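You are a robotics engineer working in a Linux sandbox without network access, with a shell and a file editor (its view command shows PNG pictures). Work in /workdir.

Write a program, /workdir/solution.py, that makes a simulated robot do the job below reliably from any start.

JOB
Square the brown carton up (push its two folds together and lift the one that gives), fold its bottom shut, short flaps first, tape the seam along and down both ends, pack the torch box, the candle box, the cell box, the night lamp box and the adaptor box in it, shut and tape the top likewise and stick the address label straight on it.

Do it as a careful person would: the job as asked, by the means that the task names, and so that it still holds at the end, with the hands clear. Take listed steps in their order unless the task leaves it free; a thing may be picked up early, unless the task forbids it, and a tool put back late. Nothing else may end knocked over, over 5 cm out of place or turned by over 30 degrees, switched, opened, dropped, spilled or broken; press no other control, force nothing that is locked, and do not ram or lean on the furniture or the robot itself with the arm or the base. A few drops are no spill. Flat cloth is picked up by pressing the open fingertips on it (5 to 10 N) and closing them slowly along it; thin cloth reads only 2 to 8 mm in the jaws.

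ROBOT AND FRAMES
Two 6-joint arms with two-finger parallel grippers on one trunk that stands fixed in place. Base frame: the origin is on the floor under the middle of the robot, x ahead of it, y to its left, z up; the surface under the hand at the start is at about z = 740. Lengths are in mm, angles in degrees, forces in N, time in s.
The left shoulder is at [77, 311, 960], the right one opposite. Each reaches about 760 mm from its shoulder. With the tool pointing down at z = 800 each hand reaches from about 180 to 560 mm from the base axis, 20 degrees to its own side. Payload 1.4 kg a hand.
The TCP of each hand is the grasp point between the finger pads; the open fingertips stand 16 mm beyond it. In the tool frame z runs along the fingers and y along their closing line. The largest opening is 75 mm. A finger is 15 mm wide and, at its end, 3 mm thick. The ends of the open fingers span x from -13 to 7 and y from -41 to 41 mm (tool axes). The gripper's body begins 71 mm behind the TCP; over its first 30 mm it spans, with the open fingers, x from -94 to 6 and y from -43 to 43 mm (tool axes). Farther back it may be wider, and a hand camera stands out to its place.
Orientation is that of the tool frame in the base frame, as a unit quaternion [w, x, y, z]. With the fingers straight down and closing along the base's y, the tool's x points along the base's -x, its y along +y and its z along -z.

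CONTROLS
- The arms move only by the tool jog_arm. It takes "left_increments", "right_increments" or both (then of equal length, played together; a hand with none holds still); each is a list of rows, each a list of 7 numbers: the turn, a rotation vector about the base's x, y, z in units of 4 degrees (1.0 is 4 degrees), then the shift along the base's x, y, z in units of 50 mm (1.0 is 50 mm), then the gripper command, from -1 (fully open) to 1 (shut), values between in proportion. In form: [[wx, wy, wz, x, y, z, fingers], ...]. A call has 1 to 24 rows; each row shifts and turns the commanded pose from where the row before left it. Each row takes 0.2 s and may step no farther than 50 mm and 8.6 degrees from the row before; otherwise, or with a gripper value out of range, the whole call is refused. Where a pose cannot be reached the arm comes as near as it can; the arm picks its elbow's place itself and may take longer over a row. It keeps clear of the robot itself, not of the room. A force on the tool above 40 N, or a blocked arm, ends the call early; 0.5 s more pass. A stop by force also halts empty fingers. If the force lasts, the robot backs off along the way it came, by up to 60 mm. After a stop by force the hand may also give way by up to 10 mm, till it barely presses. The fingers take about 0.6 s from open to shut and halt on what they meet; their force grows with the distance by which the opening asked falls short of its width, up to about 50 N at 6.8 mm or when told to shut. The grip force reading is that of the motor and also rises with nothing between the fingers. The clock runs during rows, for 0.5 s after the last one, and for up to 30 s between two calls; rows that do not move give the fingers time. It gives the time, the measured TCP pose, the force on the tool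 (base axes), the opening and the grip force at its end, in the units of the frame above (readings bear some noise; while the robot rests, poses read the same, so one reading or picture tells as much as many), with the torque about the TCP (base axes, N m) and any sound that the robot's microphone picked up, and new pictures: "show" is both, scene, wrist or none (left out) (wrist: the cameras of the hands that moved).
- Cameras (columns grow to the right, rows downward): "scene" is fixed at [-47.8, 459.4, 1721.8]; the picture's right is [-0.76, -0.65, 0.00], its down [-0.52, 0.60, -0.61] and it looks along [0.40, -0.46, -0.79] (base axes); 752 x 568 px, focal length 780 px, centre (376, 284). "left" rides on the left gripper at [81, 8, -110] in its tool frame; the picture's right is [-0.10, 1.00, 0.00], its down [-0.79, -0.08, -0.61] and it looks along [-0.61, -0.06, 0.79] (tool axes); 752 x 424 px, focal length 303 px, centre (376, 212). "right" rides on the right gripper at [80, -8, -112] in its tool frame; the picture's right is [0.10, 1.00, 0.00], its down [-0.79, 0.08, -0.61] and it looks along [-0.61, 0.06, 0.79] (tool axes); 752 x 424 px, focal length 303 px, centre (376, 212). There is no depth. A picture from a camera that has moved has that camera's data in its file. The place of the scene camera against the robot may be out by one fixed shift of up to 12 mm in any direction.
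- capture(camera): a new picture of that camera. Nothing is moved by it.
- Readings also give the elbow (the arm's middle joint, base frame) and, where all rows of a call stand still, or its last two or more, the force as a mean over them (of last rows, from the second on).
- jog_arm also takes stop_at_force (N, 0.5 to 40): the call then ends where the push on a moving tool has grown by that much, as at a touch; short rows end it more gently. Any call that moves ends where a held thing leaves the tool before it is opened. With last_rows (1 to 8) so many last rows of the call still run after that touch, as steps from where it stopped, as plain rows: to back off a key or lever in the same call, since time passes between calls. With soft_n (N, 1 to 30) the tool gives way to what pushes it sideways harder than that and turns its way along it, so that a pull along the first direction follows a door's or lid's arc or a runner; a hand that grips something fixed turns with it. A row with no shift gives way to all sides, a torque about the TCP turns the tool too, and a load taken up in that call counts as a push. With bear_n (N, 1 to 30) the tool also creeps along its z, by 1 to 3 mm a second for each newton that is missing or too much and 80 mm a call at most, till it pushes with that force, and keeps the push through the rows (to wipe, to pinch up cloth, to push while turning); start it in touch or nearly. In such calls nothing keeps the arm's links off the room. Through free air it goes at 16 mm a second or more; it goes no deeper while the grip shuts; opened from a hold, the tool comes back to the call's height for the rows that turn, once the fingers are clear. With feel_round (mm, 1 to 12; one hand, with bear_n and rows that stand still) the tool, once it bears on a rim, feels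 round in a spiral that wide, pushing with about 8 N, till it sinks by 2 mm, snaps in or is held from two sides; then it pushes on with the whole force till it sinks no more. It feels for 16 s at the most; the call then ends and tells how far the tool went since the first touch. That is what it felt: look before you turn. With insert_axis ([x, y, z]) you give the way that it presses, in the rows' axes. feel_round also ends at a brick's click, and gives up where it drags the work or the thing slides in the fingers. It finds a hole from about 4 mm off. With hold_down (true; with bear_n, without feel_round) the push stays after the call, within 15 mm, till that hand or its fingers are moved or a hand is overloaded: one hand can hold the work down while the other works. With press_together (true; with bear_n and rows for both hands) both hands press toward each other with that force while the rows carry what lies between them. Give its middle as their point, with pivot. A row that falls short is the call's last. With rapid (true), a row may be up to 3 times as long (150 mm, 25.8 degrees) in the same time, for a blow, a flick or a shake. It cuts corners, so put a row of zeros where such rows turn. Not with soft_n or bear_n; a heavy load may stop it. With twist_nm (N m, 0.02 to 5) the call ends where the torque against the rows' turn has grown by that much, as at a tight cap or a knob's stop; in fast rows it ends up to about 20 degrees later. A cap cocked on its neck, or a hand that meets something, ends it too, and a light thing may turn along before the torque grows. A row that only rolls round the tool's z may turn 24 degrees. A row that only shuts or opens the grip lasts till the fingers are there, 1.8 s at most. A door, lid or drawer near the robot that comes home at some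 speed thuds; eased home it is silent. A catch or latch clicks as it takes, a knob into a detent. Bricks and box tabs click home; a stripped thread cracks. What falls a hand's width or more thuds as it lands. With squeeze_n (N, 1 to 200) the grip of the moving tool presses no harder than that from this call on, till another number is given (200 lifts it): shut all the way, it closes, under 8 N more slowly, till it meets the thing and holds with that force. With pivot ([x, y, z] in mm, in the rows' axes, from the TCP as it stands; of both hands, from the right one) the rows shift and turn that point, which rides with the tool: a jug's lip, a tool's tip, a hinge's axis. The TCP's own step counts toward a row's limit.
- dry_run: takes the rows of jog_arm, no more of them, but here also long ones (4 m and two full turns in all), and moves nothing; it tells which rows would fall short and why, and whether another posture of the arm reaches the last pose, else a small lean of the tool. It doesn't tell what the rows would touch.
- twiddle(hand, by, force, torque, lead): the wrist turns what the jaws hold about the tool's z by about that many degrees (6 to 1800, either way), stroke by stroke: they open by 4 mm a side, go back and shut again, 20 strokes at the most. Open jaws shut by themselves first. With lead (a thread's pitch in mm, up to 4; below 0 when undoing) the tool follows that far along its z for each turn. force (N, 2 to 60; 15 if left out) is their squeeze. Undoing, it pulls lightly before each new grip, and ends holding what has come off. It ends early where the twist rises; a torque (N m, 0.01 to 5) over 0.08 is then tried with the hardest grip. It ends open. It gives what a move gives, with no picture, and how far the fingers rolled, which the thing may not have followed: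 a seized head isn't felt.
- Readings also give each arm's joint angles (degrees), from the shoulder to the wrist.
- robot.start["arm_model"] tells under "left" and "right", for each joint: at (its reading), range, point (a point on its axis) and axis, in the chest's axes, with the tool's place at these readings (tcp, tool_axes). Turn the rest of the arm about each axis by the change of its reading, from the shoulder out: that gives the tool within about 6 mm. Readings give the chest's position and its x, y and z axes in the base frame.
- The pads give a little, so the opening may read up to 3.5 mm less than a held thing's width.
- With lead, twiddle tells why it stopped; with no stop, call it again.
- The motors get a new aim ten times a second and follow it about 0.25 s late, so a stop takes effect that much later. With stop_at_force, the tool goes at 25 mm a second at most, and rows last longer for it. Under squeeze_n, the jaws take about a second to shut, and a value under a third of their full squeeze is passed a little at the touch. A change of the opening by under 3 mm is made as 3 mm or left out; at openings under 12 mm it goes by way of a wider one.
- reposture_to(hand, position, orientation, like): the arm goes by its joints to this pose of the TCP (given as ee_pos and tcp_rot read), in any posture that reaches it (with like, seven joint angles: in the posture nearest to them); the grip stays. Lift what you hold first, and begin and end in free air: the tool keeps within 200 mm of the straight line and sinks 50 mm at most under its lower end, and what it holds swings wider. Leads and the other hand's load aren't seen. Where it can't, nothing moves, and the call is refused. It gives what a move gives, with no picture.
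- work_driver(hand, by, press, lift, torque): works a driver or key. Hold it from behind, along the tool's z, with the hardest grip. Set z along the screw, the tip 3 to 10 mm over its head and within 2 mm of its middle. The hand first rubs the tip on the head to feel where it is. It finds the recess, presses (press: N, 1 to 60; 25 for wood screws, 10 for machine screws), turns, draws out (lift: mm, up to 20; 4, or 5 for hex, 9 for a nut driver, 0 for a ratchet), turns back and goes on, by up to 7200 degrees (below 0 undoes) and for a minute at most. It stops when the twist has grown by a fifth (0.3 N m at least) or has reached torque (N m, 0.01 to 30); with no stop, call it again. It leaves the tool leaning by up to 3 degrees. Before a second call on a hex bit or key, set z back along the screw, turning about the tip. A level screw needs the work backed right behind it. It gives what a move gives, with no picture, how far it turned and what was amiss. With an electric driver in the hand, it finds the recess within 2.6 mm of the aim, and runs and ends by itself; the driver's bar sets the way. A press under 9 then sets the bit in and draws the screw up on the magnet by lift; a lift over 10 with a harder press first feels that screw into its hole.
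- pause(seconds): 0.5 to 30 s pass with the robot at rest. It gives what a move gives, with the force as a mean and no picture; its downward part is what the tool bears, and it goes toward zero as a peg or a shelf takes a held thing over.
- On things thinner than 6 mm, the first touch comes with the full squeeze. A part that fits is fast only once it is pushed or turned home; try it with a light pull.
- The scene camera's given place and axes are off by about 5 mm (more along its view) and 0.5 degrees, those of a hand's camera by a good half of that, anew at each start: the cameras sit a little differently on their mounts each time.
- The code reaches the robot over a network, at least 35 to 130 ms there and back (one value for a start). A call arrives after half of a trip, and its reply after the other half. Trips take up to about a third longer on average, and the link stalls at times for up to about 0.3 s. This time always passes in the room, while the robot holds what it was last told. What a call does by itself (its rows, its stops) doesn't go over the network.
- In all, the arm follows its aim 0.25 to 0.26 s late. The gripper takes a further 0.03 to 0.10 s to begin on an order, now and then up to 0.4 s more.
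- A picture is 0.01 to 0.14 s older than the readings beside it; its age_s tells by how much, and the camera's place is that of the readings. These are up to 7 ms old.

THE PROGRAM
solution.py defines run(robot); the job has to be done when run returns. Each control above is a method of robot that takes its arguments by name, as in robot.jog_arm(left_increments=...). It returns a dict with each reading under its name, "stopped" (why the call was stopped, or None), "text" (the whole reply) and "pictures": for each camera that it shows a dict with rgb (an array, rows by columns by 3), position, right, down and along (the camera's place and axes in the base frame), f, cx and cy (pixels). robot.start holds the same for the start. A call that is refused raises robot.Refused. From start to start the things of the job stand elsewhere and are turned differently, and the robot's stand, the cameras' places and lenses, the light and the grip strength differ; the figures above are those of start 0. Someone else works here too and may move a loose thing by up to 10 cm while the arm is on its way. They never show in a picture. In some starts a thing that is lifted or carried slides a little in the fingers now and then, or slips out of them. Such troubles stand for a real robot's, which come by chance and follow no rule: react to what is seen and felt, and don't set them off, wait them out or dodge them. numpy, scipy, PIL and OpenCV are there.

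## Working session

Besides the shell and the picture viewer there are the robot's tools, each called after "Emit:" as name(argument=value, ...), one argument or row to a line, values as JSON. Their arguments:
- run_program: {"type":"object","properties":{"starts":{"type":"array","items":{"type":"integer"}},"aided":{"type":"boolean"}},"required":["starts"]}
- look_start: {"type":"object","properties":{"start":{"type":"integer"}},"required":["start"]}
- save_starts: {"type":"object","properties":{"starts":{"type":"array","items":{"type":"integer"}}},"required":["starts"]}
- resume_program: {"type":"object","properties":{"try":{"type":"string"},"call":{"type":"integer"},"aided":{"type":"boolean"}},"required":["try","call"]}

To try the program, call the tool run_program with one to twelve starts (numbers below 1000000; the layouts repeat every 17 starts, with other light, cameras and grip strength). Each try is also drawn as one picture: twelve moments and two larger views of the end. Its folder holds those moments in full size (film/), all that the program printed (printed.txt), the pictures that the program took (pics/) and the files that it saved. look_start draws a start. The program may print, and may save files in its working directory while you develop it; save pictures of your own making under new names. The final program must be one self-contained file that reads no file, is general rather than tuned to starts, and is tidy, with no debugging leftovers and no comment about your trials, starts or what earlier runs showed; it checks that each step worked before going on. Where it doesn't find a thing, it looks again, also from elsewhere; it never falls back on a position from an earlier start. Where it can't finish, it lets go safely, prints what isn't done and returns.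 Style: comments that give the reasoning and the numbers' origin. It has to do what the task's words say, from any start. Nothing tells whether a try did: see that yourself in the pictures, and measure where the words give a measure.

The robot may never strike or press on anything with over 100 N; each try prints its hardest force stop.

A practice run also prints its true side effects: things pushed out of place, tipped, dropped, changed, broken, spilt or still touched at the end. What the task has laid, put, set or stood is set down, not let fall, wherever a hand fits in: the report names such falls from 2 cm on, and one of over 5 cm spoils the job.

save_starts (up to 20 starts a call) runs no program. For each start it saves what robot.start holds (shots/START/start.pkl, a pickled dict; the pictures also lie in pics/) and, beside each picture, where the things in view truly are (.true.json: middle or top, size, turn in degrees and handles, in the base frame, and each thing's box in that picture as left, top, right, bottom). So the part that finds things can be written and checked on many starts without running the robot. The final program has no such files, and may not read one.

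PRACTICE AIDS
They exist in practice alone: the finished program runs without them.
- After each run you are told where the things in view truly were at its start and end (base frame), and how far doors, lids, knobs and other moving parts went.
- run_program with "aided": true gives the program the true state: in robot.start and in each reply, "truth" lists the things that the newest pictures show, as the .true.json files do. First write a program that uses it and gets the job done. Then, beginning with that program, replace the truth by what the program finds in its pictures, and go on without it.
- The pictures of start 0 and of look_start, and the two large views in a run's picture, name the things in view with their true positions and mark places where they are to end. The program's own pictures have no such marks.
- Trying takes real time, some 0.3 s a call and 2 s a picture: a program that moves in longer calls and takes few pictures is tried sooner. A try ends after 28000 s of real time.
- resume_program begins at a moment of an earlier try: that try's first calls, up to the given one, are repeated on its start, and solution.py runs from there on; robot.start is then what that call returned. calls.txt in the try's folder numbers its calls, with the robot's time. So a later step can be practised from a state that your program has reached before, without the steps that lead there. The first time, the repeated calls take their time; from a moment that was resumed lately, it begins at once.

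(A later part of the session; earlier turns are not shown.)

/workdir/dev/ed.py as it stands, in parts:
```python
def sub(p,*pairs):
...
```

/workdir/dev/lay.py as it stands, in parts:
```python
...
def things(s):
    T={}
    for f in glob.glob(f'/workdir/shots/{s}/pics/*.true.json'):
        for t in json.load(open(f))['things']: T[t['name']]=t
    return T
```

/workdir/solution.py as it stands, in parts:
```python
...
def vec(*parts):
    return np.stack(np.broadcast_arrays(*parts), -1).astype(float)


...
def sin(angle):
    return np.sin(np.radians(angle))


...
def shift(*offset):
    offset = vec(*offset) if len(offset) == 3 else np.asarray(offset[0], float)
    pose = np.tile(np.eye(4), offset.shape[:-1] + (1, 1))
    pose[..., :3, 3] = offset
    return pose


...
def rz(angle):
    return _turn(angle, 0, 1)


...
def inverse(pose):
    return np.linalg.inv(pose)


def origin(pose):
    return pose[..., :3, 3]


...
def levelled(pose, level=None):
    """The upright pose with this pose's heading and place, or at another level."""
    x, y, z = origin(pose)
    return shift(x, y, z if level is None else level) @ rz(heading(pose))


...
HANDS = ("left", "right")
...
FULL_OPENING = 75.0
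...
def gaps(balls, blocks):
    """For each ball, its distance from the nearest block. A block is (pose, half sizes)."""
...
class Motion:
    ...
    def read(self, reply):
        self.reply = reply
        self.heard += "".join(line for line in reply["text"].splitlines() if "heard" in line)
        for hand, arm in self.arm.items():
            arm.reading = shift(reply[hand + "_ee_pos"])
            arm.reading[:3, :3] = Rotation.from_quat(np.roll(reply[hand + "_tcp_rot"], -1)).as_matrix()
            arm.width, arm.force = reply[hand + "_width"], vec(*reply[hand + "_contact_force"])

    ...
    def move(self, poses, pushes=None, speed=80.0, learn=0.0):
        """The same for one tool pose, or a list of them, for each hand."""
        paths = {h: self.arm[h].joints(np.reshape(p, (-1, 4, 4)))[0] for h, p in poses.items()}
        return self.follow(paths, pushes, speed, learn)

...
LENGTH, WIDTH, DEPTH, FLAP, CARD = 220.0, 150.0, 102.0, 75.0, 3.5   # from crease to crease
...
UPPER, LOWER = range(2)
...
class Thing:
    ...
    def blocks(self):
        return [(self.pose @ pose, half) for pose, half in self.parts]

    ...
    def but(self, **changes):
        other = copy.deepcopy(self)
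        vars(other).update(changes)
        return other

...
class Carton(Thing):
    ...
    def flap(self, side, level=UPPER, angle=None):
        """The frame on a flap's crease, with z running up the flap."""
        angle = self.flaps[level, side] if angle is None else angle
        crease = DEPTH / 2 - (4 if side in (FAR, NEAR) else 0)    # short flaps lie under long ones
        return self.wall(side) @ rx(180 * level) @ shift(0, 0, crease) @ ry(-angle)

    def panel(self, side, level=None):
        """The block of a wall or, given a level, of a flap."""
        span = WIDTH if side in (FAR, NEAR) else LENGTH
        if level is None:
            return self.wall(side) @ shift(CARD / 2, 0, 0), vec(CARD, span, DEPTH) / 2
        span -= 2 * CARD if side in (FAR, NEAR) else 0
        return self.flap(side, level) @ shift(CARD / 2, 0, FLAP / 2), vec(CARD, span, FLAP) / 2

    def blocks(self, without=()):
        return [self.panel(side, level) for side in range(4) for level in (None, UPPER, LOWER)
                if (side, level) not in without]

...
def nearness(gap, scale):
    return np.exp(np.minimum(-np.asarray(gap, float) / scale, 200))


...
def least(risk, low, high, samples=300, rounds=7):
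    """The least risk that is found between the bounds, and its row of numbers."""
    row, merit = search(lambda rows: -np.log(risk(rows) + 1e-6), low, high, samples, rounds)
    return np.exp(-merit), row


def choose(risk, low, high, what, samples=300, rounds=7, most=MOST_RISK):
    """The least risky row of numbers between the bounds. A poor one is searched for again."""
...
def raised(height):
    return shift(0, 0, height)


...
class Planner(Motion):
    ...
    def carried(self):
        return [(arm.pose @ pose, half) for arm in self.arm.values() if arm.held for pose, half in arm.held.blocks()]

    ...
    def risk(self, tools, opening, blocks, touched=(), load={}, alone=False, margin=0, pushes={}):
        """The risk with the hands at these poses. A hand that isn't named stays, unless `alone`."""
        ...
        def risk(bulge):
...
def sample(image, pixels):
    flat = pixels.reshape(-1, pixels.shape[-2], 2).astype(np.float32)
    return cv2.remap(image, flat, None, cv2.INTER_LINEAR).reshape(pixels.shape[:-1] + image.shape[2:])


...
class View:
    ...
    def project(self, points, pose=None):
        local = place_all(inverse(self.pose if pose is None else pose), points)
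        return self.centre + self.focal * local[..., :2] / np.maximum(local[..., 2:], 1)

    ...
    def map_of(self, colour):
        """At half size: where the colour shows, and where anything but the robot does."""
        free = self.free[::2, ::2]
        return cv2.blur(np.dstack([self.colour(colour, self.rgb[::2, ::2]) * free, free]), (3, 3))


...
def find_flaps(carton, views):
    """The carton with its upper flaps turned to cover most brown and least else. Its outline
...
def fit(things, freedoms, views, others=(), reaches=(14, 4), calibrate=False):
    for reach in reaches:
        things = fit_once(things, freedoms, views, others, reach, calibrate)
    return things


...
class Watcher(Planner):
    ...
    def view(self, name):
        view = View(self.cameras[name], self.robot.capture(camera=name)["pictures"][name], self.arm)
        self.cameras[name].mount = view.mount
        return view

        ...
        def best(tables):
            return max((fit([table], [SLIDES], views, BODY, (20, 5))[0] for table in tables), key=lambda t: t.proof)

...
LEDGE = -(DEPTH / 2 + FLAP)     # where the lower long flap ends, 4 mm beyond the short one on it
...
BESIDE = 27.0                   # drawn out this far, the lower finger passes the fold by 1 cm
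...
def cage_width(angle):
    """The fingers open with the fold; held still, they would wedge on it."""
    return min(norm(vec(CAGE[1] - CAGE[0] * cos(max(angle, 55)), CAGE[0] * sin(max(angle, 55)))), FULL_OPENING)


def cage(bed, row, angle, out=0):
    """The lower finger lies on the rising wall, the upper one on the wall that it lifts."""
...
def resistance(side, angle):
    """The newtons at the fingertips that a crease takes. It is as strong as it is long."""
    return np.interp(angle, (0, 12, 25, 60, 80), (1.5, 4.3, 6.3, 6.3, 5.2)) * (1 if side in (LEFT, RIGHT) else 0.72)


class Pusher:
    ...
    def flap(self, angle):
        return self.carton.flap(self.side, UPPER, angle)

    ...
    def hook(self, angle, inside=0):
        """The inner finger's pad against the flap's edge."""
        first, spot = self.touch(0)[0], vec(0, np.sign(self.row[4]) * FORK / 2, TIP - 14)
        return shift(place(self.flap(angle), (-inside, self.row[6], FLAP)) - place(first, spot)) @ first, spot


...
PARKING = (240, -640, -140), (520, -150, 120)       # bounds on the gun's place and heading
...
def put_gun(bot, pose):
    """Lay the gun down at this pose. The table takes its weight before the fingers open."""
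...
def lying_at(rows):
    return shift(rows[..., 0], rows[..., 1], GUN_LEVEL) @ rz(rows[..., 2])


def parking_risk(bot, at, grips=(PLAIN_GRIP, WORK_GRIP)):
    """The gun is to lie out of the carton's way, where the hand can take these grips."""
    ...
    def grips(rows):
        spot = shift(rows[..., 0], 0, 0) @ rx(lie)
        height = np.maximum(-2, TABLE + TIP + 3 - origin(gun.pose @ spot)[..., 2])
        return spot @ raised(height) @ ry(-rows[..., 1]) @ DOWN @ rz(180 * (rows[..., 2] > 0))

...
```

```bash
cd /workdir; for s in e_plan.py:138,143 g_watch.py:127,133 g_watch.py:177,191 g_watch.py:262,268 h_carton.py:64,79 h_carton.py:610,615 i_tape.py:101,105 i_tape.py:128,134 i_tape.py:170,176 j_pack.py:168,189; do f=${s%%:*}; r=${s##*:}; echo "--- $s"; sed -n ${r}p src/$f; done; cat dev/ed.py
```

```text
--- e_plan.py:138,143
        share = (1 - cos(np.linspace(0, 180, count + 1)))[:, None] / 2

        def way(bulge):
            hump = np.sqrt(sin(180 * share))
            return start + (end - start) * share + hump * (bulge[..., None, :6] + bulge[..., None, 6:] * (2 * share - 1))

--- g_watch.py:127,133
            tried += spots
        best = max(found, key=lambda thing: thing.proof)
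        if name in BOXES and best.proof < 0.85:     # a shadow or the table's edge may run beside it
            for aside, turned in ((-7, -5), (-7, 5), (7, -5), (7, 5)):
                found += fit([best.but(pose=best.pose @ shift(0, aside, 0) @ rz(turned))], [freedom], views, others, (7, 4))
        return max(found, key=lambda thing: thing.proof)

--- g_watch.py:177,191
        views = [self.view(camera) for camera in cameras]
        thing = self.locate(name, [self.things[name], *guesses], views, freedom, reach, turn)
        if name == "carton" and freedom[7] >= 10:
            thing, = fit([find_flaps(thing, views)], [freedom], views, self.blocks(name, "table") + self.carried(), (7, 4))
        good = thing.proof > PROVEN and thing.doubt[:2].max() < 3
        judge(self, name, thing)  # DEBUG
        if good:
            self.things[name] = thing
        return good

    def shows(self, colour, points, cameras):
        """The share of the points at which the cameras see this colour."""
        seen = sum(sample(view.map_of(colour), view.project(points) / 2).sum((0, 1)) for view in map(self.view, cameras))
        log("  shows", colour, "%.2f" % (seen[0] / (seen[1] + 1)), seen)  # DEBUG
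        return seen[0] / (seen[1] + 1)
--- g_watch.py:262,268
            total = total + nearness(self.table_margin((top + way(rows))[:, None]) - 20, 10)
            return total + sum(self.risk({hand: touch(rows, share)[0]}, 10, others, alone=True) for share in (0, 1))

        bounds = (-70, -70, -90, -10, -100, -0.3), (70, 70, 90, 80, 100, 0.7)
        value, row, hand = min(((*least(partial(risk, hand), *bounds, 900, 16), hand) for hand in HANDS), key=lambda o: o[0])
        log("  drag", name, hand, row, "risk %.2f" % value); explain(partial(risk, hand), row)  # DEBUG
        if value > MOST_RISK or norm(way(row)) < 15:
--- h_carton.py:64,79
    """Balls that fill what the carton takes up while it is squared, in the frame of its bed.
    The hands push it up to 2 cm ahead."""
    left_hand = [vec(np.linspace(LEDGE, -LEDGE, 7), LENGTH / 2 + 25, 35, 15), vec((-20, 15, 50), LENGTH / 2 + 80, 45, 20)]
    return np.vstack([fill(carton.lying(shift(ahead, 0, 0), angle).blocks(), spacing) for angle, spacing, ahead
                      in ((2, 60, 0), (25, 120, 20), (45, 120, 20), (90, 250, 10), (WALL_STOP, 250, 0))] + left_hand)


def squaring_risk(bot, bed, start, rows):
    """The risk in opening the carton from the angle `start`, with its lower wall at `bed`."""
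    others, ajar = bot.blocks("carton"), start > AJAR
    best, play = ((0, 0, 0, 0, -15), (25, 25, 1, 20, 25)) if ajar else ((17, 0, 20, 0, -35), (2, 15, 20, 20, 20))
    total = 0.02 * (((rows[:, :5] - best) / play) ** 2).sum(-1)
    for angle in (start, 50, 100, WALL_STOP) if ajar else (start, 25):
        tools, openings = {"right": cage(bed, rows, angle, BESIDE * (angle == start))[0]}, {"left": 0, "right": cage_width(angle)}
        if angle <= 100:
            tools["left"] = (chock(bed, rows, angle) if ajar else pin(bed, rows, -12 * (angle == start), CARD))[0]
--- h_carton.py:610,615
        bot.move({p.hand: p.hook(p.angle, 10)[0] for p in pushers})
        for stage in (angle / 2, angle):
            bot.move({p.hand: p.hook(stage)[0] for p in pushers},
                     {p.hand: (0.8 * resistance(p.side, -stage) * p.flap(stage)[:3, 0], p.hook(stage)[1]) for p in pushers}, 60)
        bot.wait(2)
        peek(bot)  # DEBUG
--- i_tape.py:101,105
    blocks, balls = bot.blocks("gun"), move_balls(at, fill(Gun(np.eye(4)).blocks(), 45))
    carton, label = bot.things["carton"], bot.things["feeder"].pose
    needed = [(levelled(carton.pose) @ shift(30, 0, 0), vec(170, 110, 150)), (label @ shift(-80, 0, 0), vec(60, 40, 80))]
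    total = nearness(gaps(balls, blocks).min(-1) - 5, 6) + 0.3 * nearness(gaps(balls, needed).min(-1), 30)
    total = total + nearness(bot.table_margin(place_all(at, vec([50, 130, 235], 0, 0))), 10)
--- i_tape.py:128,134
    def risk(rows):
        total = 0.05 * (((rows[:, :2] - (42, 17)) / (15, 30)) ** 2).sum(-1)
        for at, obstacles in ((gun.pose, blocks + gun.blocks()[1:]), (goals(rows), blocks)):
            total = total + sum(0.7 * bot.risk({"right": at @ grips(rows) @ raised(out)}, FULL_OPENING, obstacles, alone=True)
                                for out in (0, -55))
        if goal is None:
            total = total + parking_risk(bot, lying_at(rows[:, 3:]), () if lie else (PLAIN_GRIP, WORK_GRIP))
--- i_tape.py:170,176

def park_gun(bot, attempt):
    """Lay the gun down out of the way, where both of its grips can be taken."""
    if bot.arm["right"].held:
        put_gun(bot, lying_at(choose(lambda rows: parking_risk(bot, lying_at(rows)), *PARKING, "lay the gun down", 900)))
    else:
        find_gun(bot, lambda pose: parking_risk(bot, pose, ()) < 0.5)
--- j_pack.py:168,189
    """From palm to camera the hand is nearly as long as the carton. Brushing a wall does no harm,
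    but nothing may come down on the rim."""
    carton, opening = bot.things["carton"], box.size[1] + RELEASE
    rim = [(pose @ raised(half[2]), half * (1, 1, 0)) for pose, half in (carton.panel(side, UPPER) for side in range(4))]
    total, steps = 0.03 * ((rows / (8, 40, 40, 40, 25, 25, 25)) ** 2).sum(-1), []
    for share in np.linspace(0, 1, 13):
        at = way_in(carton, box, rows, share)
        balls = np.concatenate([move_balls(at @ grip, sparse(hand_balls(opening))),
                                move_balls(at, vec(*corners(box.parts).T, 0))], -2)
        steps.append(nearness(gaps(balls, rim).min(-1) - 4, 6) + 0.5 * nearness(gaps(balls, carton.blocks()[1::3]).min(-1), 3)
                     + 0.5 * nearness(gaps(balls, carton.blocks()[::3]).min(-1), 3))
        if share in (0, 0.5, 1):
            total = total + bot.risk({"left": at @ grip}, opening, bot.blocks("carton", box.name))
    return total + np.max(steps, 0) + np.mean(steps, 0)


def fell_in(bot, name):
    """Whether the box has slipped out over the carton, and does not lie anywhere outside it."""
    def beyond_walls():
        return (np.abs(origin(inverse(bot.things["carton"].pose) @ bot.things[name].pose))[:2] - (LENGTH / 2, WIDTH / 2)).max()

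    if beyond_walls() > 25:
def sub(p,*pairs):
    import glob
    p=(glob.glob('/workdir/src/'+p+'*') or ['/workdir/'+p])[0];s=open(p).read()
    for a,b in zip(pairs[::2],pairs[1::2]):
        if isinstance(a,tuple): i=s.index(a[0]);j=s.index(a[1],i) if a[1] else len(s);s=s[:i]+b+s[j:]
        else:
            assert a in s,(p,a);s=s.replace(a,b)
    open(p,'w').write(s)
```

```bash
cd /workdir; export OMP_NUM_THREADS=1 OPENBLAS_NUM_THREADS=1; python - <<'E'
exec(open('/workdir/dev/ed.py').read())
sub('e_', """            hump = np.sqrt(sin(180 * share))
            return start + (end - start) * share + hump * (bulge[..., None, :6] + bulge[..., None, 6:] * (2 * share - 1))""",
"""            aside = bulge[..., None, :6] + bulge[..., None, 6:] * (2 * share - 1)
            return start + (end - start) * share + np.sqrt(sin(180 * share)) * aside""")
sub('g_', """                found += fit([best.but(pose=best.pose @ shift(0, aside, 0) @ rz(turned))], [freedom], views, others, (7, 4))""",
"""                beside = best.but(pose=best.pose @ shift(0, aside, 0) @ rz(turned))
                found += fit([beside], [freedom], views, others, (7, 4))""",
"""            thing, = fit([find_flaps(thing, views)], [freedom], views, self.blocks(name, "table") + self.carried(), (7, 4))""",
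"""            others = self.blocks(name, "table") + self.carried()
            thing, = fit([find_flaps(thing, views)], [freedom], views, others, (7, 4))""",
"""        seen = sum(sample(view.map_of(colour), view.project(points) / 2).sum((0, 1)) for view in map(self.view, cameras))""",
"""        views = map(self.view, cameras)
        seen = sum(sample(view.map_of(colour), view.project(points) / 2).sum((0, 1)) for view in views)""",
"""        value, row, hand = min(((*least(partial(risk, hand), *bounds, 900, 16), hand) for hand in HANDS), key=lambda o: o[0])""",
"""        options = [(*least(partial(risk, hand), *bounds, 900, 16), hand) for hand in HANDS]
        value, row, hand = min(options, key=lambda option: option[0])""")
sub('h_', """    left_hand = [vec(np.linspace(LEDGE, -LEDGE, 7), LENGTH / 2 + 25, 35, 15), vec((-20, 15, 50), LENGTH / 2 + 80, 45, 20)]""",
"""    left_hand = [vec(np.linspace(LEDGE, -LEDGE, 7), LENGTH / 2 + 25, 35, 15),
                 vec((-20, 15, 50), LENGTH / 2 + 80, 45, 20)]""",
"""        tools, openings = {"right": cage(bed, rows, angle, BESIDE * (angle == start))[0]}, {"left": 0, "right": cage_width(angle)}""",
"""        tools = {"right": cage(bed, rows, angle, BESIDE * (angle == start))[0]}
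        openings = {"left": 0, "right": cage_width(angle)}""",
"""            bot.move({p.hand: p.hook(stage)[0] for p in pushers},
                     {p.hand: (0.8 * resistance(p.side, -stage) * p.flap(stage)[:3, 0], p.hook(stage)[1]) for p in pushers}, 60)""",
"""            pushes = {p.hand: (0.8 * resistance(p.side, -stage) * p.flap(stage)[:3, 0], p.hook(stage)[1])
                      for p in pushers}
            bot.move({p.hand: p.hook(stage)[0] for p in pushers}, pushes, 60)""")
sub('i_', """    needed = [(levelled(carton.pose) @ shift(30, 0, 0), vec(170, 110, 150)), (label @ shift(-80, 0, 0), vec(60, 40, 80))]""",
"""    needed = [(levelled(carton.pose) @ shift(30, 0, 0), vec(170, 110, 150)),
              (label @ shift(-80, 0, 0), vec(60, 40, 80))]""",
"""            total = total + sum(0.7 * bot.risk({"right": at @ grips(rows) @ raised(out)}, FULL_OPENING, obstacles, alone=True)
                                for out in (0, -55))""",
"""            for out in (0, -55):
                tool = at @ grips(rows) @ raised(out)
                total = total + 0.7 * bot.risk({"right": tool}, FULL_OPENING, obstacles, alone=True)""",
"""        put_gun(bot, lying_at(choose(lambda rows: parking_risk(bot, lying_at(rows)), *PARKING, "lay the gun down", 900)))""",
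"""        row = choose(lambda rows: parking_risk(bot, lying_at(rows)), *PARKING, "lay the gun down", 900)
        put_gun(bot, lying_at(row))""")
sub('j_', """    rim = [(pose @ raised(half[2]), half * (1, 1, 0)) for pose, half in (carton.panel(side, UPPER) for side in range(4))]""",
"""    flaps = [carton.panel(side, UPPER) for side in range(4)]
    rim = [(pose @ raised(half[2]), half * (1, 1, 0)) for pose, half in flaps]""",
"""        steps.append(nearness(gaps(balls, rim).min(-1) - 4, 6) + 0.5 * nearness(gaps(balls, carton.blocks()[1::3]).min(-1), 3)
                     + 0.5 * nearness(gaps(balls, carton.blocks()[::3]).min(-1), 3))""",
"""        steps.append(nearness(gaps(balls, rim).min(-1) - 4, 6)
                     + 0.5 * nearness(gaps(balls, carton.blocks()[1::3]).min(-1), 3)
                     + 0.5 * nearness(gaps(balls, carton.blocks()[::3]).min(-1), 3))""",
"""        return (np.abs(origin(inverse(bot.things["carton"].pose) @ bot.things[name].pose))[:2] - (LENGTH / 2, WIDTH / 2)).max()""",
"""        spot = origin(inverse(bot.things["carton"].pose) @ bot.things[name].pose)
        return (np.abs(spot[:2]) - (LENGTH / 2, WIDTH / 2)).max()""")
E
grep -n '.\{121,\}' src/* | grep -v DEBUG; cat dev/build.py; python dev/build.py debug --tries 14; wc solution.py; cat src/z_run.py
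```

```text
"""python dev/build.py final | debug [--to K] [--tries N] [--resume RUN K] [extra.py]"""
import sys,glob,re,base64,pickle
A=sys.argv[1:];src=''.join(open(f).read() for f in sorted(glob.glob('/workdir/src/[a-z]_*.py')))
def opt(k,d): return A[A.index(k)+1] if k in A else d
if A[0]=='final': src=''.join(l for l in src.splitlines(True) if '# DEBUG' not in l)
else:
    S=None;first=0
    if '--resume' in A:
        run,first=A[A.index('--resume')+1:][:2];b=open(f'/workdir/runs/{run}/state_{first}.pkl','rb').read();S=base64.b64encode(b);print('resume at call',pickle.loads(b)['n'])
    src+='\n'+open('/workdir/dev/dbg.py').read()+f"\ndef run(robot): debug_run(robot,{first},{opt('--to',99)},{S!r},{opt('--tries',9)})\n"
    for a in A:
        if a.endswith('.py'): src+=open('/workdir/dev/'+a).read()
compile(src,'s','exec');open('/workdir/solution.py','w').write(src)
  3073  20114 159958 solution.py
# ---------------------------------------------------------------------------------------------
# The job.
# ---------------------------------------------------------------------------------------------

# What is to be done, by which step, and how often that may be begun.
STEPS = [("squaring the carton", square_up, 14),
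         ("standing it up", stand_up, 8),
         ("folding its bottom", fold_bottom, 6),
         ("taping its bottom", tape_seam, 6),
         ("putting the gun aside", park_gun, 4),
         ("turning the carton over", turn_over, 9),
         *[("packing the " + name, partial(pack_box, name), 8) for name in BOXES],
         ("folding the top", fold_top, 6),
         ("taping the top", tape_seam, 6),
         ("putting the gun aside", park_gun, 4),
         ("putting the gun back", return_gun, 4),
         ("taking the label", take_label, 4),
         ("laying the label on", lay_label, 3),
         ("pressing the label down", press_label, 2)]


def free_hand(bot, hand):
    """Lay down what a hand still holds, and draw it out of the work."""
    arm = bot.arm[hand]
    bot.relax(hand)
    if arm.held:
        bot.wait(3)     # if it has slipped out, the fingers take this long to shut
    if arm.held and arm.width > 8:
        if arm.holds == "gun":
            put_gun(bot, bot.picked_from)
        else:
            bot.travel(hand, raised(45) @ bot.picked_from @ inverse(arm.held.pose), 150)
            put_box(bot, hand, bot.picked_from, FULL_OPENING)
    elif arm.held:      # it has slipped out, and lies somewhere below
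        bot.release(hand)
    elif arm.width > arm.opening + 0.4 and arm.holds != "label":    # it pinches a flap
        bot.fingers(hand, min(arm.width + 25, FULL_OPENING), rows=5)
    bot.lift_off({hand: [arm.pose, raised(25) @ arm.pose @ raised(-35)]})


def let_go(bot):
    """After a trouble, bring both hands to rest. They may be stopped again on the way."""
    for attempt in range(4):
        try:
            for hand in HANDS:
                if bot.arm[hand].held or origin(bot.arm[hand].pose)[2] < TABLE + 300:
                    free_hand(bot, hand)
            return bot.rest(*HANDS[::(-1) ** attempt])
        except Trouble as trouble:
            log("!! TROUBLE in let_go", trouble)  # DEBUG
            if attempt == 3:
                raise trouble


def perform(bot, step, attempts):
    """Each step begins by looking, so it can be begun again from wherever it went wrong."""
    bot.elbow_room = 0.0
    for attempt in range(attempts):
        try:
            return step(bot, attempt)
        except Trouble as trouble:
            log("!! TROUBLE", trouble); peek(bot)  # DEBUG
            let_go(bot)
            if attempt == attempts - 1:
                raise


def run(robot):
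    """Do the job, or as much of it as can be done, and leave the hands clear."""
    bot, left_to_do = Watcher(robot), list(STEPS)
    try:
        perform(bot, Watcher.survey, 3)
        while left_to_do:
            perform(bot, *left_to_do[0][1:])
            left_to_do.pop(0)
        bot.rest(*HANDS)
    except (Trouble, robot.Refused) as trouble:
        print("Stopped: %s. Not done: %s." % (trouble, "; ".join(name for name, *_ in left_to_do) or "nothing"))
```

Emit:
run_program(
  starts=[206],
)

```text
start 206: the program ran to its end; ended at 1217 s after 829 calls; force stops 0; side effects: none; picture: runs/079_start206/film.png
truly, at the start (base frame, mm): brown carton middle [425.0, -13.0, 742.0], turned -89.0 degrees; torch box middle [395.0, 249.0, 759.0], turned -177.0 degrees; brown carton inside top [380.0, -14.0, 818.0], turned -89.0 degrees; candle box middle [575.0, 169.0, 755.0], turned -67.0 degrees; cell box middle [408.0, 336.0, 752.0], turned 20.0 degrees; night lamp box middle [394.0, 169.0, 760.0], turned -74.0 degrees; adaptor box middle [639.0, -28.0, 760.0], turned -106.0 degrees; address label middle [654.0, -234.0, 815.0], turned -108.0 degrees; brown carton left bottom flap middle [339.0, 21.0, 748.0], turned to 0.0 degrees (shut 90.0, open 0.0); brown carton left wall middle [424.0, 22.0, 748.0], turned to 2.0 degrees (shut 90.0, open 0.0); red tape gun middle [427.0, -345.0, 769.0], turned 6.0 degrees; brown carton front bottom flap middle [336.0, -14.0, 742.0], turned to 0.0 degrees (shut 90.0, open 0.0); brown carton left top flap middle [509.0, 23.0, 748.0], turned to 0.0 degrees (shut 90.0, open 0.0); brown carton front top flap middle [513.0, -12.0, 742.0], turned to 0.0 degrees (shut 90.0, open 0.0); brown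 carton right bottom flap middle [342.0, -199.0, 744.0], turned to -0.0 degrees (shut 90.0, open 0.0); leaking battery middle [375.0, 480.0, 771.0], turned -90.0 degrees
truly, at the end (base frame, mm): brown carton middle [477.0, 134.0, 792.0], turned -28.0 degrees; address label middle [440.0, 66.0, 845.0], turned -118.0 degrees; red tape gun middle [428.0, -343.0, 769.0], turned 5.0 degrees; leaking battery middle [375.0, 480.0, 771.0], turned -90.0 degrees; brown carton left top flap middle [377.0, 101.0, 838.0], turned to 92.3 degrees (shut 90.0, open 0.0); brown carton front top flap middle [460.0, 101.0, 843.0], turned to 90.3 degrees (shut 90.0, open 0.0); brown carton left wall middle [343.0, 118.0, 792.0], turned to 89.8 degrees (shut 90.0, open 0.0); lantern hood middle [455.0, 630.0, 874.0], turned -90.0 degrees; lantern globe middle [455.0, 630.0, 834.0], turned -90.0 degrees; brown carton back top flap middle [424.0, 32.0, 843.0], turned to 90.3 degrees (shut 90.0, open 0.0); scrap tray middle [525.0, 465.0, 755.0], turned -93.0 degrees; reflector middle [455.0, 630.0, 820.0], turned -90.0 degrees; lamp unit middle [455.0, 630.0, 821.0], turned -90.0 degrees; screw collar middle [455.0, 630.0, 797.0], turned -90.0 degrees; brown carton right top flap middle [507.0, 32.0, 839.0], turned to 90.0 degrees (shut 90.0, open 0.0)
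truly, parts that move: brown carton left bottom flap turns from 90 (shut) to 0 (open) degrees: 0 at the start, 0 to 149.4 on the way, 89.7 at the end; brown carton left wall turns from 90 (shut) to 0 (open) degrees: 2 at the start, 2 to 96 on the way, 89.8 at the end; brown carton front bottom flap turns from 90 (shut) to 0 (open) degrees: 0 at the start, -2.8 to 90.4 on the way, 90 at the end; brown carton left top flap turns from 90 (shut) to 0 (open) degrees: 0 at the start, 0 to 152.3 on the way, 92.3 at the end; brown carton front top flap turns from 90 (shut) to 0 (open) degrees: 0 at the start, -1.5 to 91 on the way, 90.3 at the end; brown carton right bottom flap turns from 90 (shut) to 0 (open) degrees: -0 at the start, -0.1 to 149.4 on the way, 89.7 at the end; brown carton right wall turns from 90 (shut) to 0 (open) degrees: 2 at the start, 2 to 135 on the way, 89.8 at the end; brown carton back bottom flap turns from 90 (shut) to 0 (open) degrees: 0 at the start, -9.7 to 90.4 on the way, 90 at the end
```

```bash
cd /workdir; awk '/^==/{st=$2} /TROUBLE/{print NR" "st": "$0}' runs/079_start206/out.txt; cat dev/ends.py
```

```text
144 2: !! TROUBLE a flap sprang open again
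"""python dev/ends.py RUN [starts]: last left-camera and scene pictures of each start"""
import sys,glob,os
from PIL import Image,ImageDraw
runs=[d for d in sorted(glob.glob('/workdir/runs/%03d_start*'%int(sys.argv[1]))) if len(sys.argv)<3 or d.split('start')[1] in sys.argv[2:]]
W=Image.new('RGB',(4*470,(len(runs)+3)//4*330))
for i,d in enumerate(runs):
    p=sorted(glob.glob(d+'/pics/*left.png'),key=lambda f:int(os.path.basename(f).split('_')[0]))[-1]
    im=Image.open(p).convert('RGB')
    import numpy as np
    a=np.array(im).astype(int);m=(a[...,0]-a[...,2]>45)&(a[...,0]>110);ys,xs=np.nonzero(m)
    cx=int(np.clip(np.median(xs),235,752-235));im=im.crop((cx-235,0,cx+235,330))
    ImageDraw.Draw(im).text((3,3),os.path.basename(d),fill='yellow');W.paste(im,(i%4*470,i//4*330))
W.save('/tmp/m.png')
```

View /workdir/runs/079_start206/film.png

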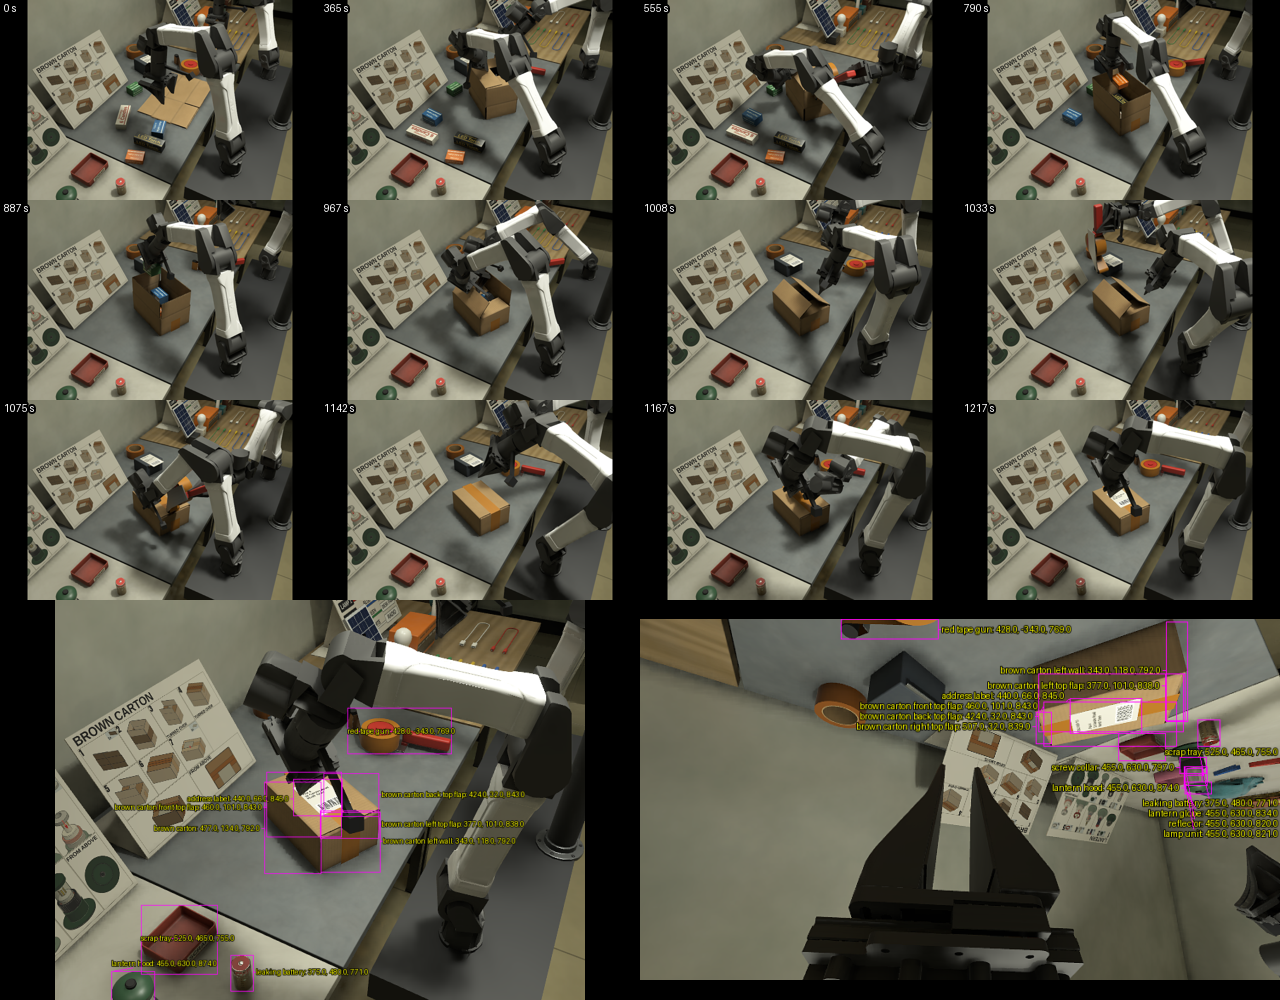

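Emit:
run_program(
  starts=[205,207,208,209,210,211,212,213,214,215,219,220],
)

```text
start 205: the program ran to its end; ended at 1615 s after 1051 calls; force stops 0; side effects: none; picture: runs/080_start205/film.png
truly, at the start (base frame, mm): brown carton middle [285.0, -4.0, 742.0], turned -91.0 degrees; torch box middle [236.0, 354.0, 759.0], turned -23.0 degrees; brown carton inside top [241.0, -3.0, 818.0], turned -91.0 degrees; candle box middle [294.0, 196.0, 755.0], turned -8.0 degrees; cell box middle [460.0, 220.0, 752.0], turned -161.0 degrees; night lamp box middle [463.0, 332.0, 760.0], turned -158.0 degrees; adaptor box middle [513.0, 43.0, 760.0], turned 20.0 degrees; address label middle [503.0, -177.0, 815.0], turned -105.0 degrees; red tape gun middle [351.0, -390.0, 769.0], turned 5.0 degrees; brown carton left wall middle [286.0, 31.0, 748.0], turned to 2.0 degrees (shut 90.0, open 0.0); brown carton left top flap middle [371.0, 30.0, 748.0], turned to 0.0 degrees (shut 90.0, open 0.0); brown carton left bottom flap middle [201.0, 32.0, 748.0], turned to 0.0 degrees (shut 90.0, open 0.0); brown carton right top flap middle [368.0, -190.0, 744.0], turned to -0.0 degrees (shut 90.0, open 0.0); brown carton front top flap middle [374.0, -5.0, 742.0], turned to 0.0 degrees (shut 90.0, open 0.0); brown carton right wall middle [283.0, -189.0, 744.0], turned to 2.0 degrees (shut 90.0, open 0.0); label feeder middle [529.0, -184.0, 777.0], turned -105.0 degrees
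truly, at the end (base frame, mm): brown carton middle [412.0, 1.0, 792.0], turned 148.0 degrees; address label middle [446.0, 72.0, 845.0], turned -120.0 degrees; red tape gun middle [351.0, -390.0, 769.0], turned 6.0 degrees; brown carton right top flap middle [388.0, 108.0, 839.0], turned to 90.3 degrees (shut 90.0, open 0.0); brown carton right wall middle [355.0, 127.0, 792.0], turned to 87.4 degrees (shut 90.0, open 0.0); leaking battery middle [275.0, 530.0, 771.0], turned -90.0 degrees; brown carton back top flap middle [468.0, 102.0, 843.0], turned to 90.3 degrees (shut 90.0, open 0.0); scrap tray middle [425.0, 515.0, 755.0], turned -93.0 degrees; lantern hood middle [355.0, 680.0, 874.0], turned -90.0 degrees; brown carton back wall middle [488.0, 135.0, 792.0], turned to 92.6 degrees (shut 90.0, open 0.0); label feeder middle [529.0, -184.0, 777.0], turned -104.0 degrees; brown carton front top flap middle [432.0, 34.0, 843.0], turned to 90.3 degrees (shut 90.0, open 0.0); lantern globe middle [355.0, 680.0, 834.0], turned -90.0 degrees; reflector middle [355.0, 680.0, 820.0], turned -90.0 degrees; lamp unit middle [355.0, 680.0, 821.0], turned -90.0 degrees; screw collar middle [355.0, 680.0, 797.0], turned -90.0 degrees
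truly, parts that move: brown carton left wall turns from 90 (shut) to 0 (open) degrees: 2 at the start, 2 to 102.8 on the way, 87.4 at the end; brown carton left top flap turns from 90 (shut) to 0 (open) degrees: 0 at the start, -2.9 to 100.7 on the way, 90 at the end; brown carton left bottom flap turns from 90 (shut) to 0 (open) degrees: 0 at the start, 0 to 152 on the way, 89.7 at the end; brown carton right top flap turns from 90 (shut) to 0 (open) degrees: -0 at the start, -0 to 149.7 on the way, 90.3 at the end; brown carton front top flap turns from 90 (shut) to 0 (open) degrees: 0 at the start, -4.4 to 90.3 on the way, 90.3 at the end; brown carton right wall turns from 90 (shut) to 0 (open) degrees: 2 at the start, 2 to 135 on the way, 87.4 at the end; brown carton back top flap turns from 90 (shut) to 0 (open) degrees: 0 at the start, -2.5 to 90.3 on the way, 90.3 at the end; brown carton back wall turns from 90 (shut) to 0 (open) degrees: 178 at the start, 45 to 178 on the way, 92.6 at the end

start 207: the program ran to its end; ended at 1326 s after 895 calls; force stops 0; side effects: none; picture: runs/080_start207/film.png
truly, at the start (base frame, mm): brown carton middle [467.0, -10.0, 742.0], turned -82.0 degrees; torch box middle [336.0, 297.0, 759.0], turned 4.0 degrees; brown carton inside top [423.0, -17.0, 818.0], turned -82.0 degrees; candle box middle [330.0, 175.0, 755.0], turned -66.0 degrees; cell box middle [512.0, 279.0, 752.0], turned -51.0 degrees; night lamp box middle [647.0, 275.0, 760.0], turned 104.0 degrees; adaptor box middle [643.0, 173.0, 760.0], turned 120.0 degrees; address label middle [659.0, -273.0, 815.0], turned -104.0 degrees; brown carton back bottom flap middle [401.0, -171.0, 751.0], turned to 0.0 degrees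 (shut 90.0, open 0.0); brown carton front bottom flap middle [379.0, -23.0, 742.0], turned to 0.0 degrees (shut 90.0, open 0.0); brown carton left bottom flap middle [378.0, 12.0, 748.0], turned to 0.0 degrees (shut 90.0, open 0.0); brown carton right bottom flap middle [410.0, -206.0, 744.0], turned to -0.0 degrees (shut 90.0, open 0.0); brown carton back wall middle [489.0, -158.0, 751.0], turned to 178.0 degrees (shut 90.0, open 0.0); brown carton left wall middle [462.0, 25.0, 748.0], turned to 2.0 degrees (shut 90.0, open 0.0); brown carton right wall middle [494.0, -193.0, 744.0], turned to 2.0 degrees (shut 90.0, open 0.0); leaking battery middle [375.0, 480.0, 771.0], turned -90.0 degrees
truly, at the end (base frame, mm): brown carton middle [412.0, 7.0, 792.0], turned 154.0 degrees; address label middle [438.0, 80.0, 845.0], turned -116.0 degrees; brown carton right top flap middle [378.0, 111.0, 838.0], turned to 92.1 degrees (shut 90.0, open 0.0); leaking battery middle [375.0, 480.0, 771.0], turned -90.0 degrees; red tape gun middle [436.0, -442.0, 769.0], turned 13.0 degrees; brown carton back top flap middle [457.0, 113.0, 843.0], turned to 90.3 degrees (shut 90.0, open 0.0); brown carton right wall middle [343.0, 127.0, 792.0], turned to 87.4 degrees (shut 90.0, open 0.0); lantern hood middle [455.0, 630.0, 874.0], turned -90.0 degrees; brown carton back wall middle [474.0, 147.0, 792.0], turned to 92.6 degrees (shut 90.0, open 0.0); brown carton front top flap middle [429.0, 41.0, 843.0], turned to 90.3 degrees (shut 90.0, open 0.0); lantern globe middle [455.0, 630.0, 834.0], turned -90.0 degrees; scrap tray middle [525.0, 465.0, 755.0], turned -93.0 degrees; reflector middle [455.0, 630.0, 820.0], turned -90.0 degrees; lamp unit middle [455.0, 630.0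, 821.0], turned -90.0 degrees; screw collar middle [455.0, 630.0, 797.0], turned -90.0 degrees; brown carton left top flap middle [508.0, 43.0, 839.0], turned to 90.0 degrees (shut 90.0, open 0.0)
truly, parts that move: brown carton back bottom flap turns from 90 (shut) to 0 (open) degrees: 0 at the start, -8.5 to 90.4 on the way, 90 at the end; brown carton front bottom flap turns from 90 (shut) to 0 (open) degrees: 0 at the start, -4.5 to 90.4 on the way, 90 at the end; brown carton left bottom flap turns from 90 (shut) to 0 (open) degrees: 0 at the start, 0 to 153.1 on the way, 89.7 at the end; brown carton right bottom flap turns from 90 (shut) to 0 (open) degrees: -0 at the start, -0 to 150.1 on the way, 89.7 at the end; brown carton back wall turns from 90 (shut) to 0 (open) degrees: 178 at the start, 45 to 178 on the way, 92.6 at the end; brown carton left wall turns from 90 (shut) to 0 (open) degrees: 2 at the start, 2 to 103.7 on the way, 87.4 at the end; brown carton right wall turns from 90 (shut) to 0 (open) degrees: 2 at the start, 2 to 135 on the way, 87.4 at the end; brown carton back top flap turns from 90 (shut) to 0 (open) degrees: 0 at the start, -1.6 to 90.4 on the way, 90.3 at the end

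start 208: the program ran to its end; ended at 1977 s after 1232 calls; force stops 0; side effects: none; picture: runs/080_start208/film.png
truly, at the start (base frame, mm): brown carton middle [379.0, 41.0, 742.0], turned -103.0 degrees; torch box middle [344.0, 352.0, 759.0], turned -49.0 degrees; brown carton inside top [335.0, 51.0, 818.0], turned -103.0 degrees; candle box middle [366.0, 217.0, 755.0], turned -7.0 degrees; cell box middle [452.0, 317.0, 752.0], turned 84.0 degrees; night lamp box middle [585.0, 125.0, 760.0], turned -53.0 degrees; adaptor box middle [523.0, 226.0, 760.0], turned -73.0 degrees; address label middle [538.0, -218.0, 815.0], turned -102.0 degrees; brown carton back bottom flap middle [259.0, -86.0, 751.0], turned to 0.0 degrees (shut 90.0, open 0.0); brown carton back wall middle [346.0, -105.0, 751.0], turned to 178.0 degrees (shut 90.0, open 0.0); brown carton right bottom flap middle [255.0, -121.0, 744.0], turned to -0.0 degrees (shut 90.0, open 0.0); brown carton front bottom flap middle [292.0, 61.0, 742.0], turned to 0.0 degrees (shut 90.0, open 0.0); brown carton left bottom flap middle [303.0, 94.0, 748.0], turned to 0.0 degrees (shut 90.0, open 0.0); brown carton right wall middle [338.0, -140.0, 744.0], turned to 2.0 degrees (shut 90.0, open 0.0); brown carton left wall middle [386.0, 75.0, 748.0], turned to 2.0 degrees (shut 90.0, open 0.0); brown carton back top flap middle [433.0, -125.0, 751.0], turned to 0.0 degrees (shut 90.0, open 0.0)
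truly, at the end (base frame, mm): brown carton middle [478.0, 177.0, 792.0], turned -23.0 degrees; address label middle [452.0, 105.0, 845.0], turned -113.0 degrees; brown carton left top flap middle [384.0, 135.0, 838.0], turned to 91.9 degrees (shut 90.0, open 0.0); red tape gun middle [426.0, -415.0, 769.0], turned -1.0 degrees; leaking battery middle [325.0, 480.0, 771.0], turned -90.0 degrees; brown carton front top flap middle [463.0, 142.0, 843.0], turned to 90.3 degrees (shut 90.0, open 0.0); lantern hood middle [405.0, 630.0, 874.0], turned -90.0 degrees; brown carton left wall middle [348.0, 148.0, 792.0], turned to 87.4 degrees (shut 90.0, open 0.0); lantern globe middle [405.0, 630.0, 834.0], turned -90.0 degrees; label feeder middle [564.0, -224.0, 777.0], turned -102.0 degrees; scrap tray middle [475.0, 465.0, 755.0], turned -93.0 degrees; reflector middle [405.0, 630.0, 820.0], turned -90.0 degrees; brown carton back top flap middle [439.0, 68.0, 843.0], turned to 90.2 degrees (shut 90.0, open 0.0); lamp unit middle [405.0, 630.0, 821.0], turned -90.0 degrees; screw collar middle [405.0, 630.0, 797.0], turned -90.0 degrees; brown carton right top flap middle [518.0, 75.0, 839.0], turned to 90.0 degrees (shut 90.0, open 0.0)
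truly, parts that move: brown carton back bottom flap turns from 90 (shut) to 0 (open) degrees: 0 at the start, -8.1 to 90.6 on the way, 90 at the end; brown carton back wall turns from 90 (shut) to 0 (open) degrees: 178 at the start, 45 to 178 on the way, 92.6 at the end; brown carton right bottom flap turns from 90 (shut) to 0 (open) degrees: -0 at the start, -0 to 163.8 on the way, 89.7 at the end; brown carton front bottom flap turns from 90 (shut) to 0 (open) degrees: 0 at the start, -3.3 to 90.5 on the way, 90 at the end; brown carton left bottom flap turns from 90 (shut) to 0 (open) degrees: 0 at the start, 0 to 148.8 on the way, 89.7 at the end; brown carton right wall turns from 90 (shut) to 0 (open) degrees: 2 at the start, 2 to 135 on the way, 87.4 at the end; brown carton left wall turns from 90 (shut) to 0 (open) degrees: 2 at the start, 2 to 135 on the way, 87.4 at the end; brown carton back top flap turns from 90 (shut) to 0 (open) degrees: 0 at the start, -7.1 to 90.3 on the way, 90.2 at the end

start 209: the program ran to its end; ended at 1123 s after 766 calls; force stops 0; side effects: none; picture: runs/080_start209/film.png
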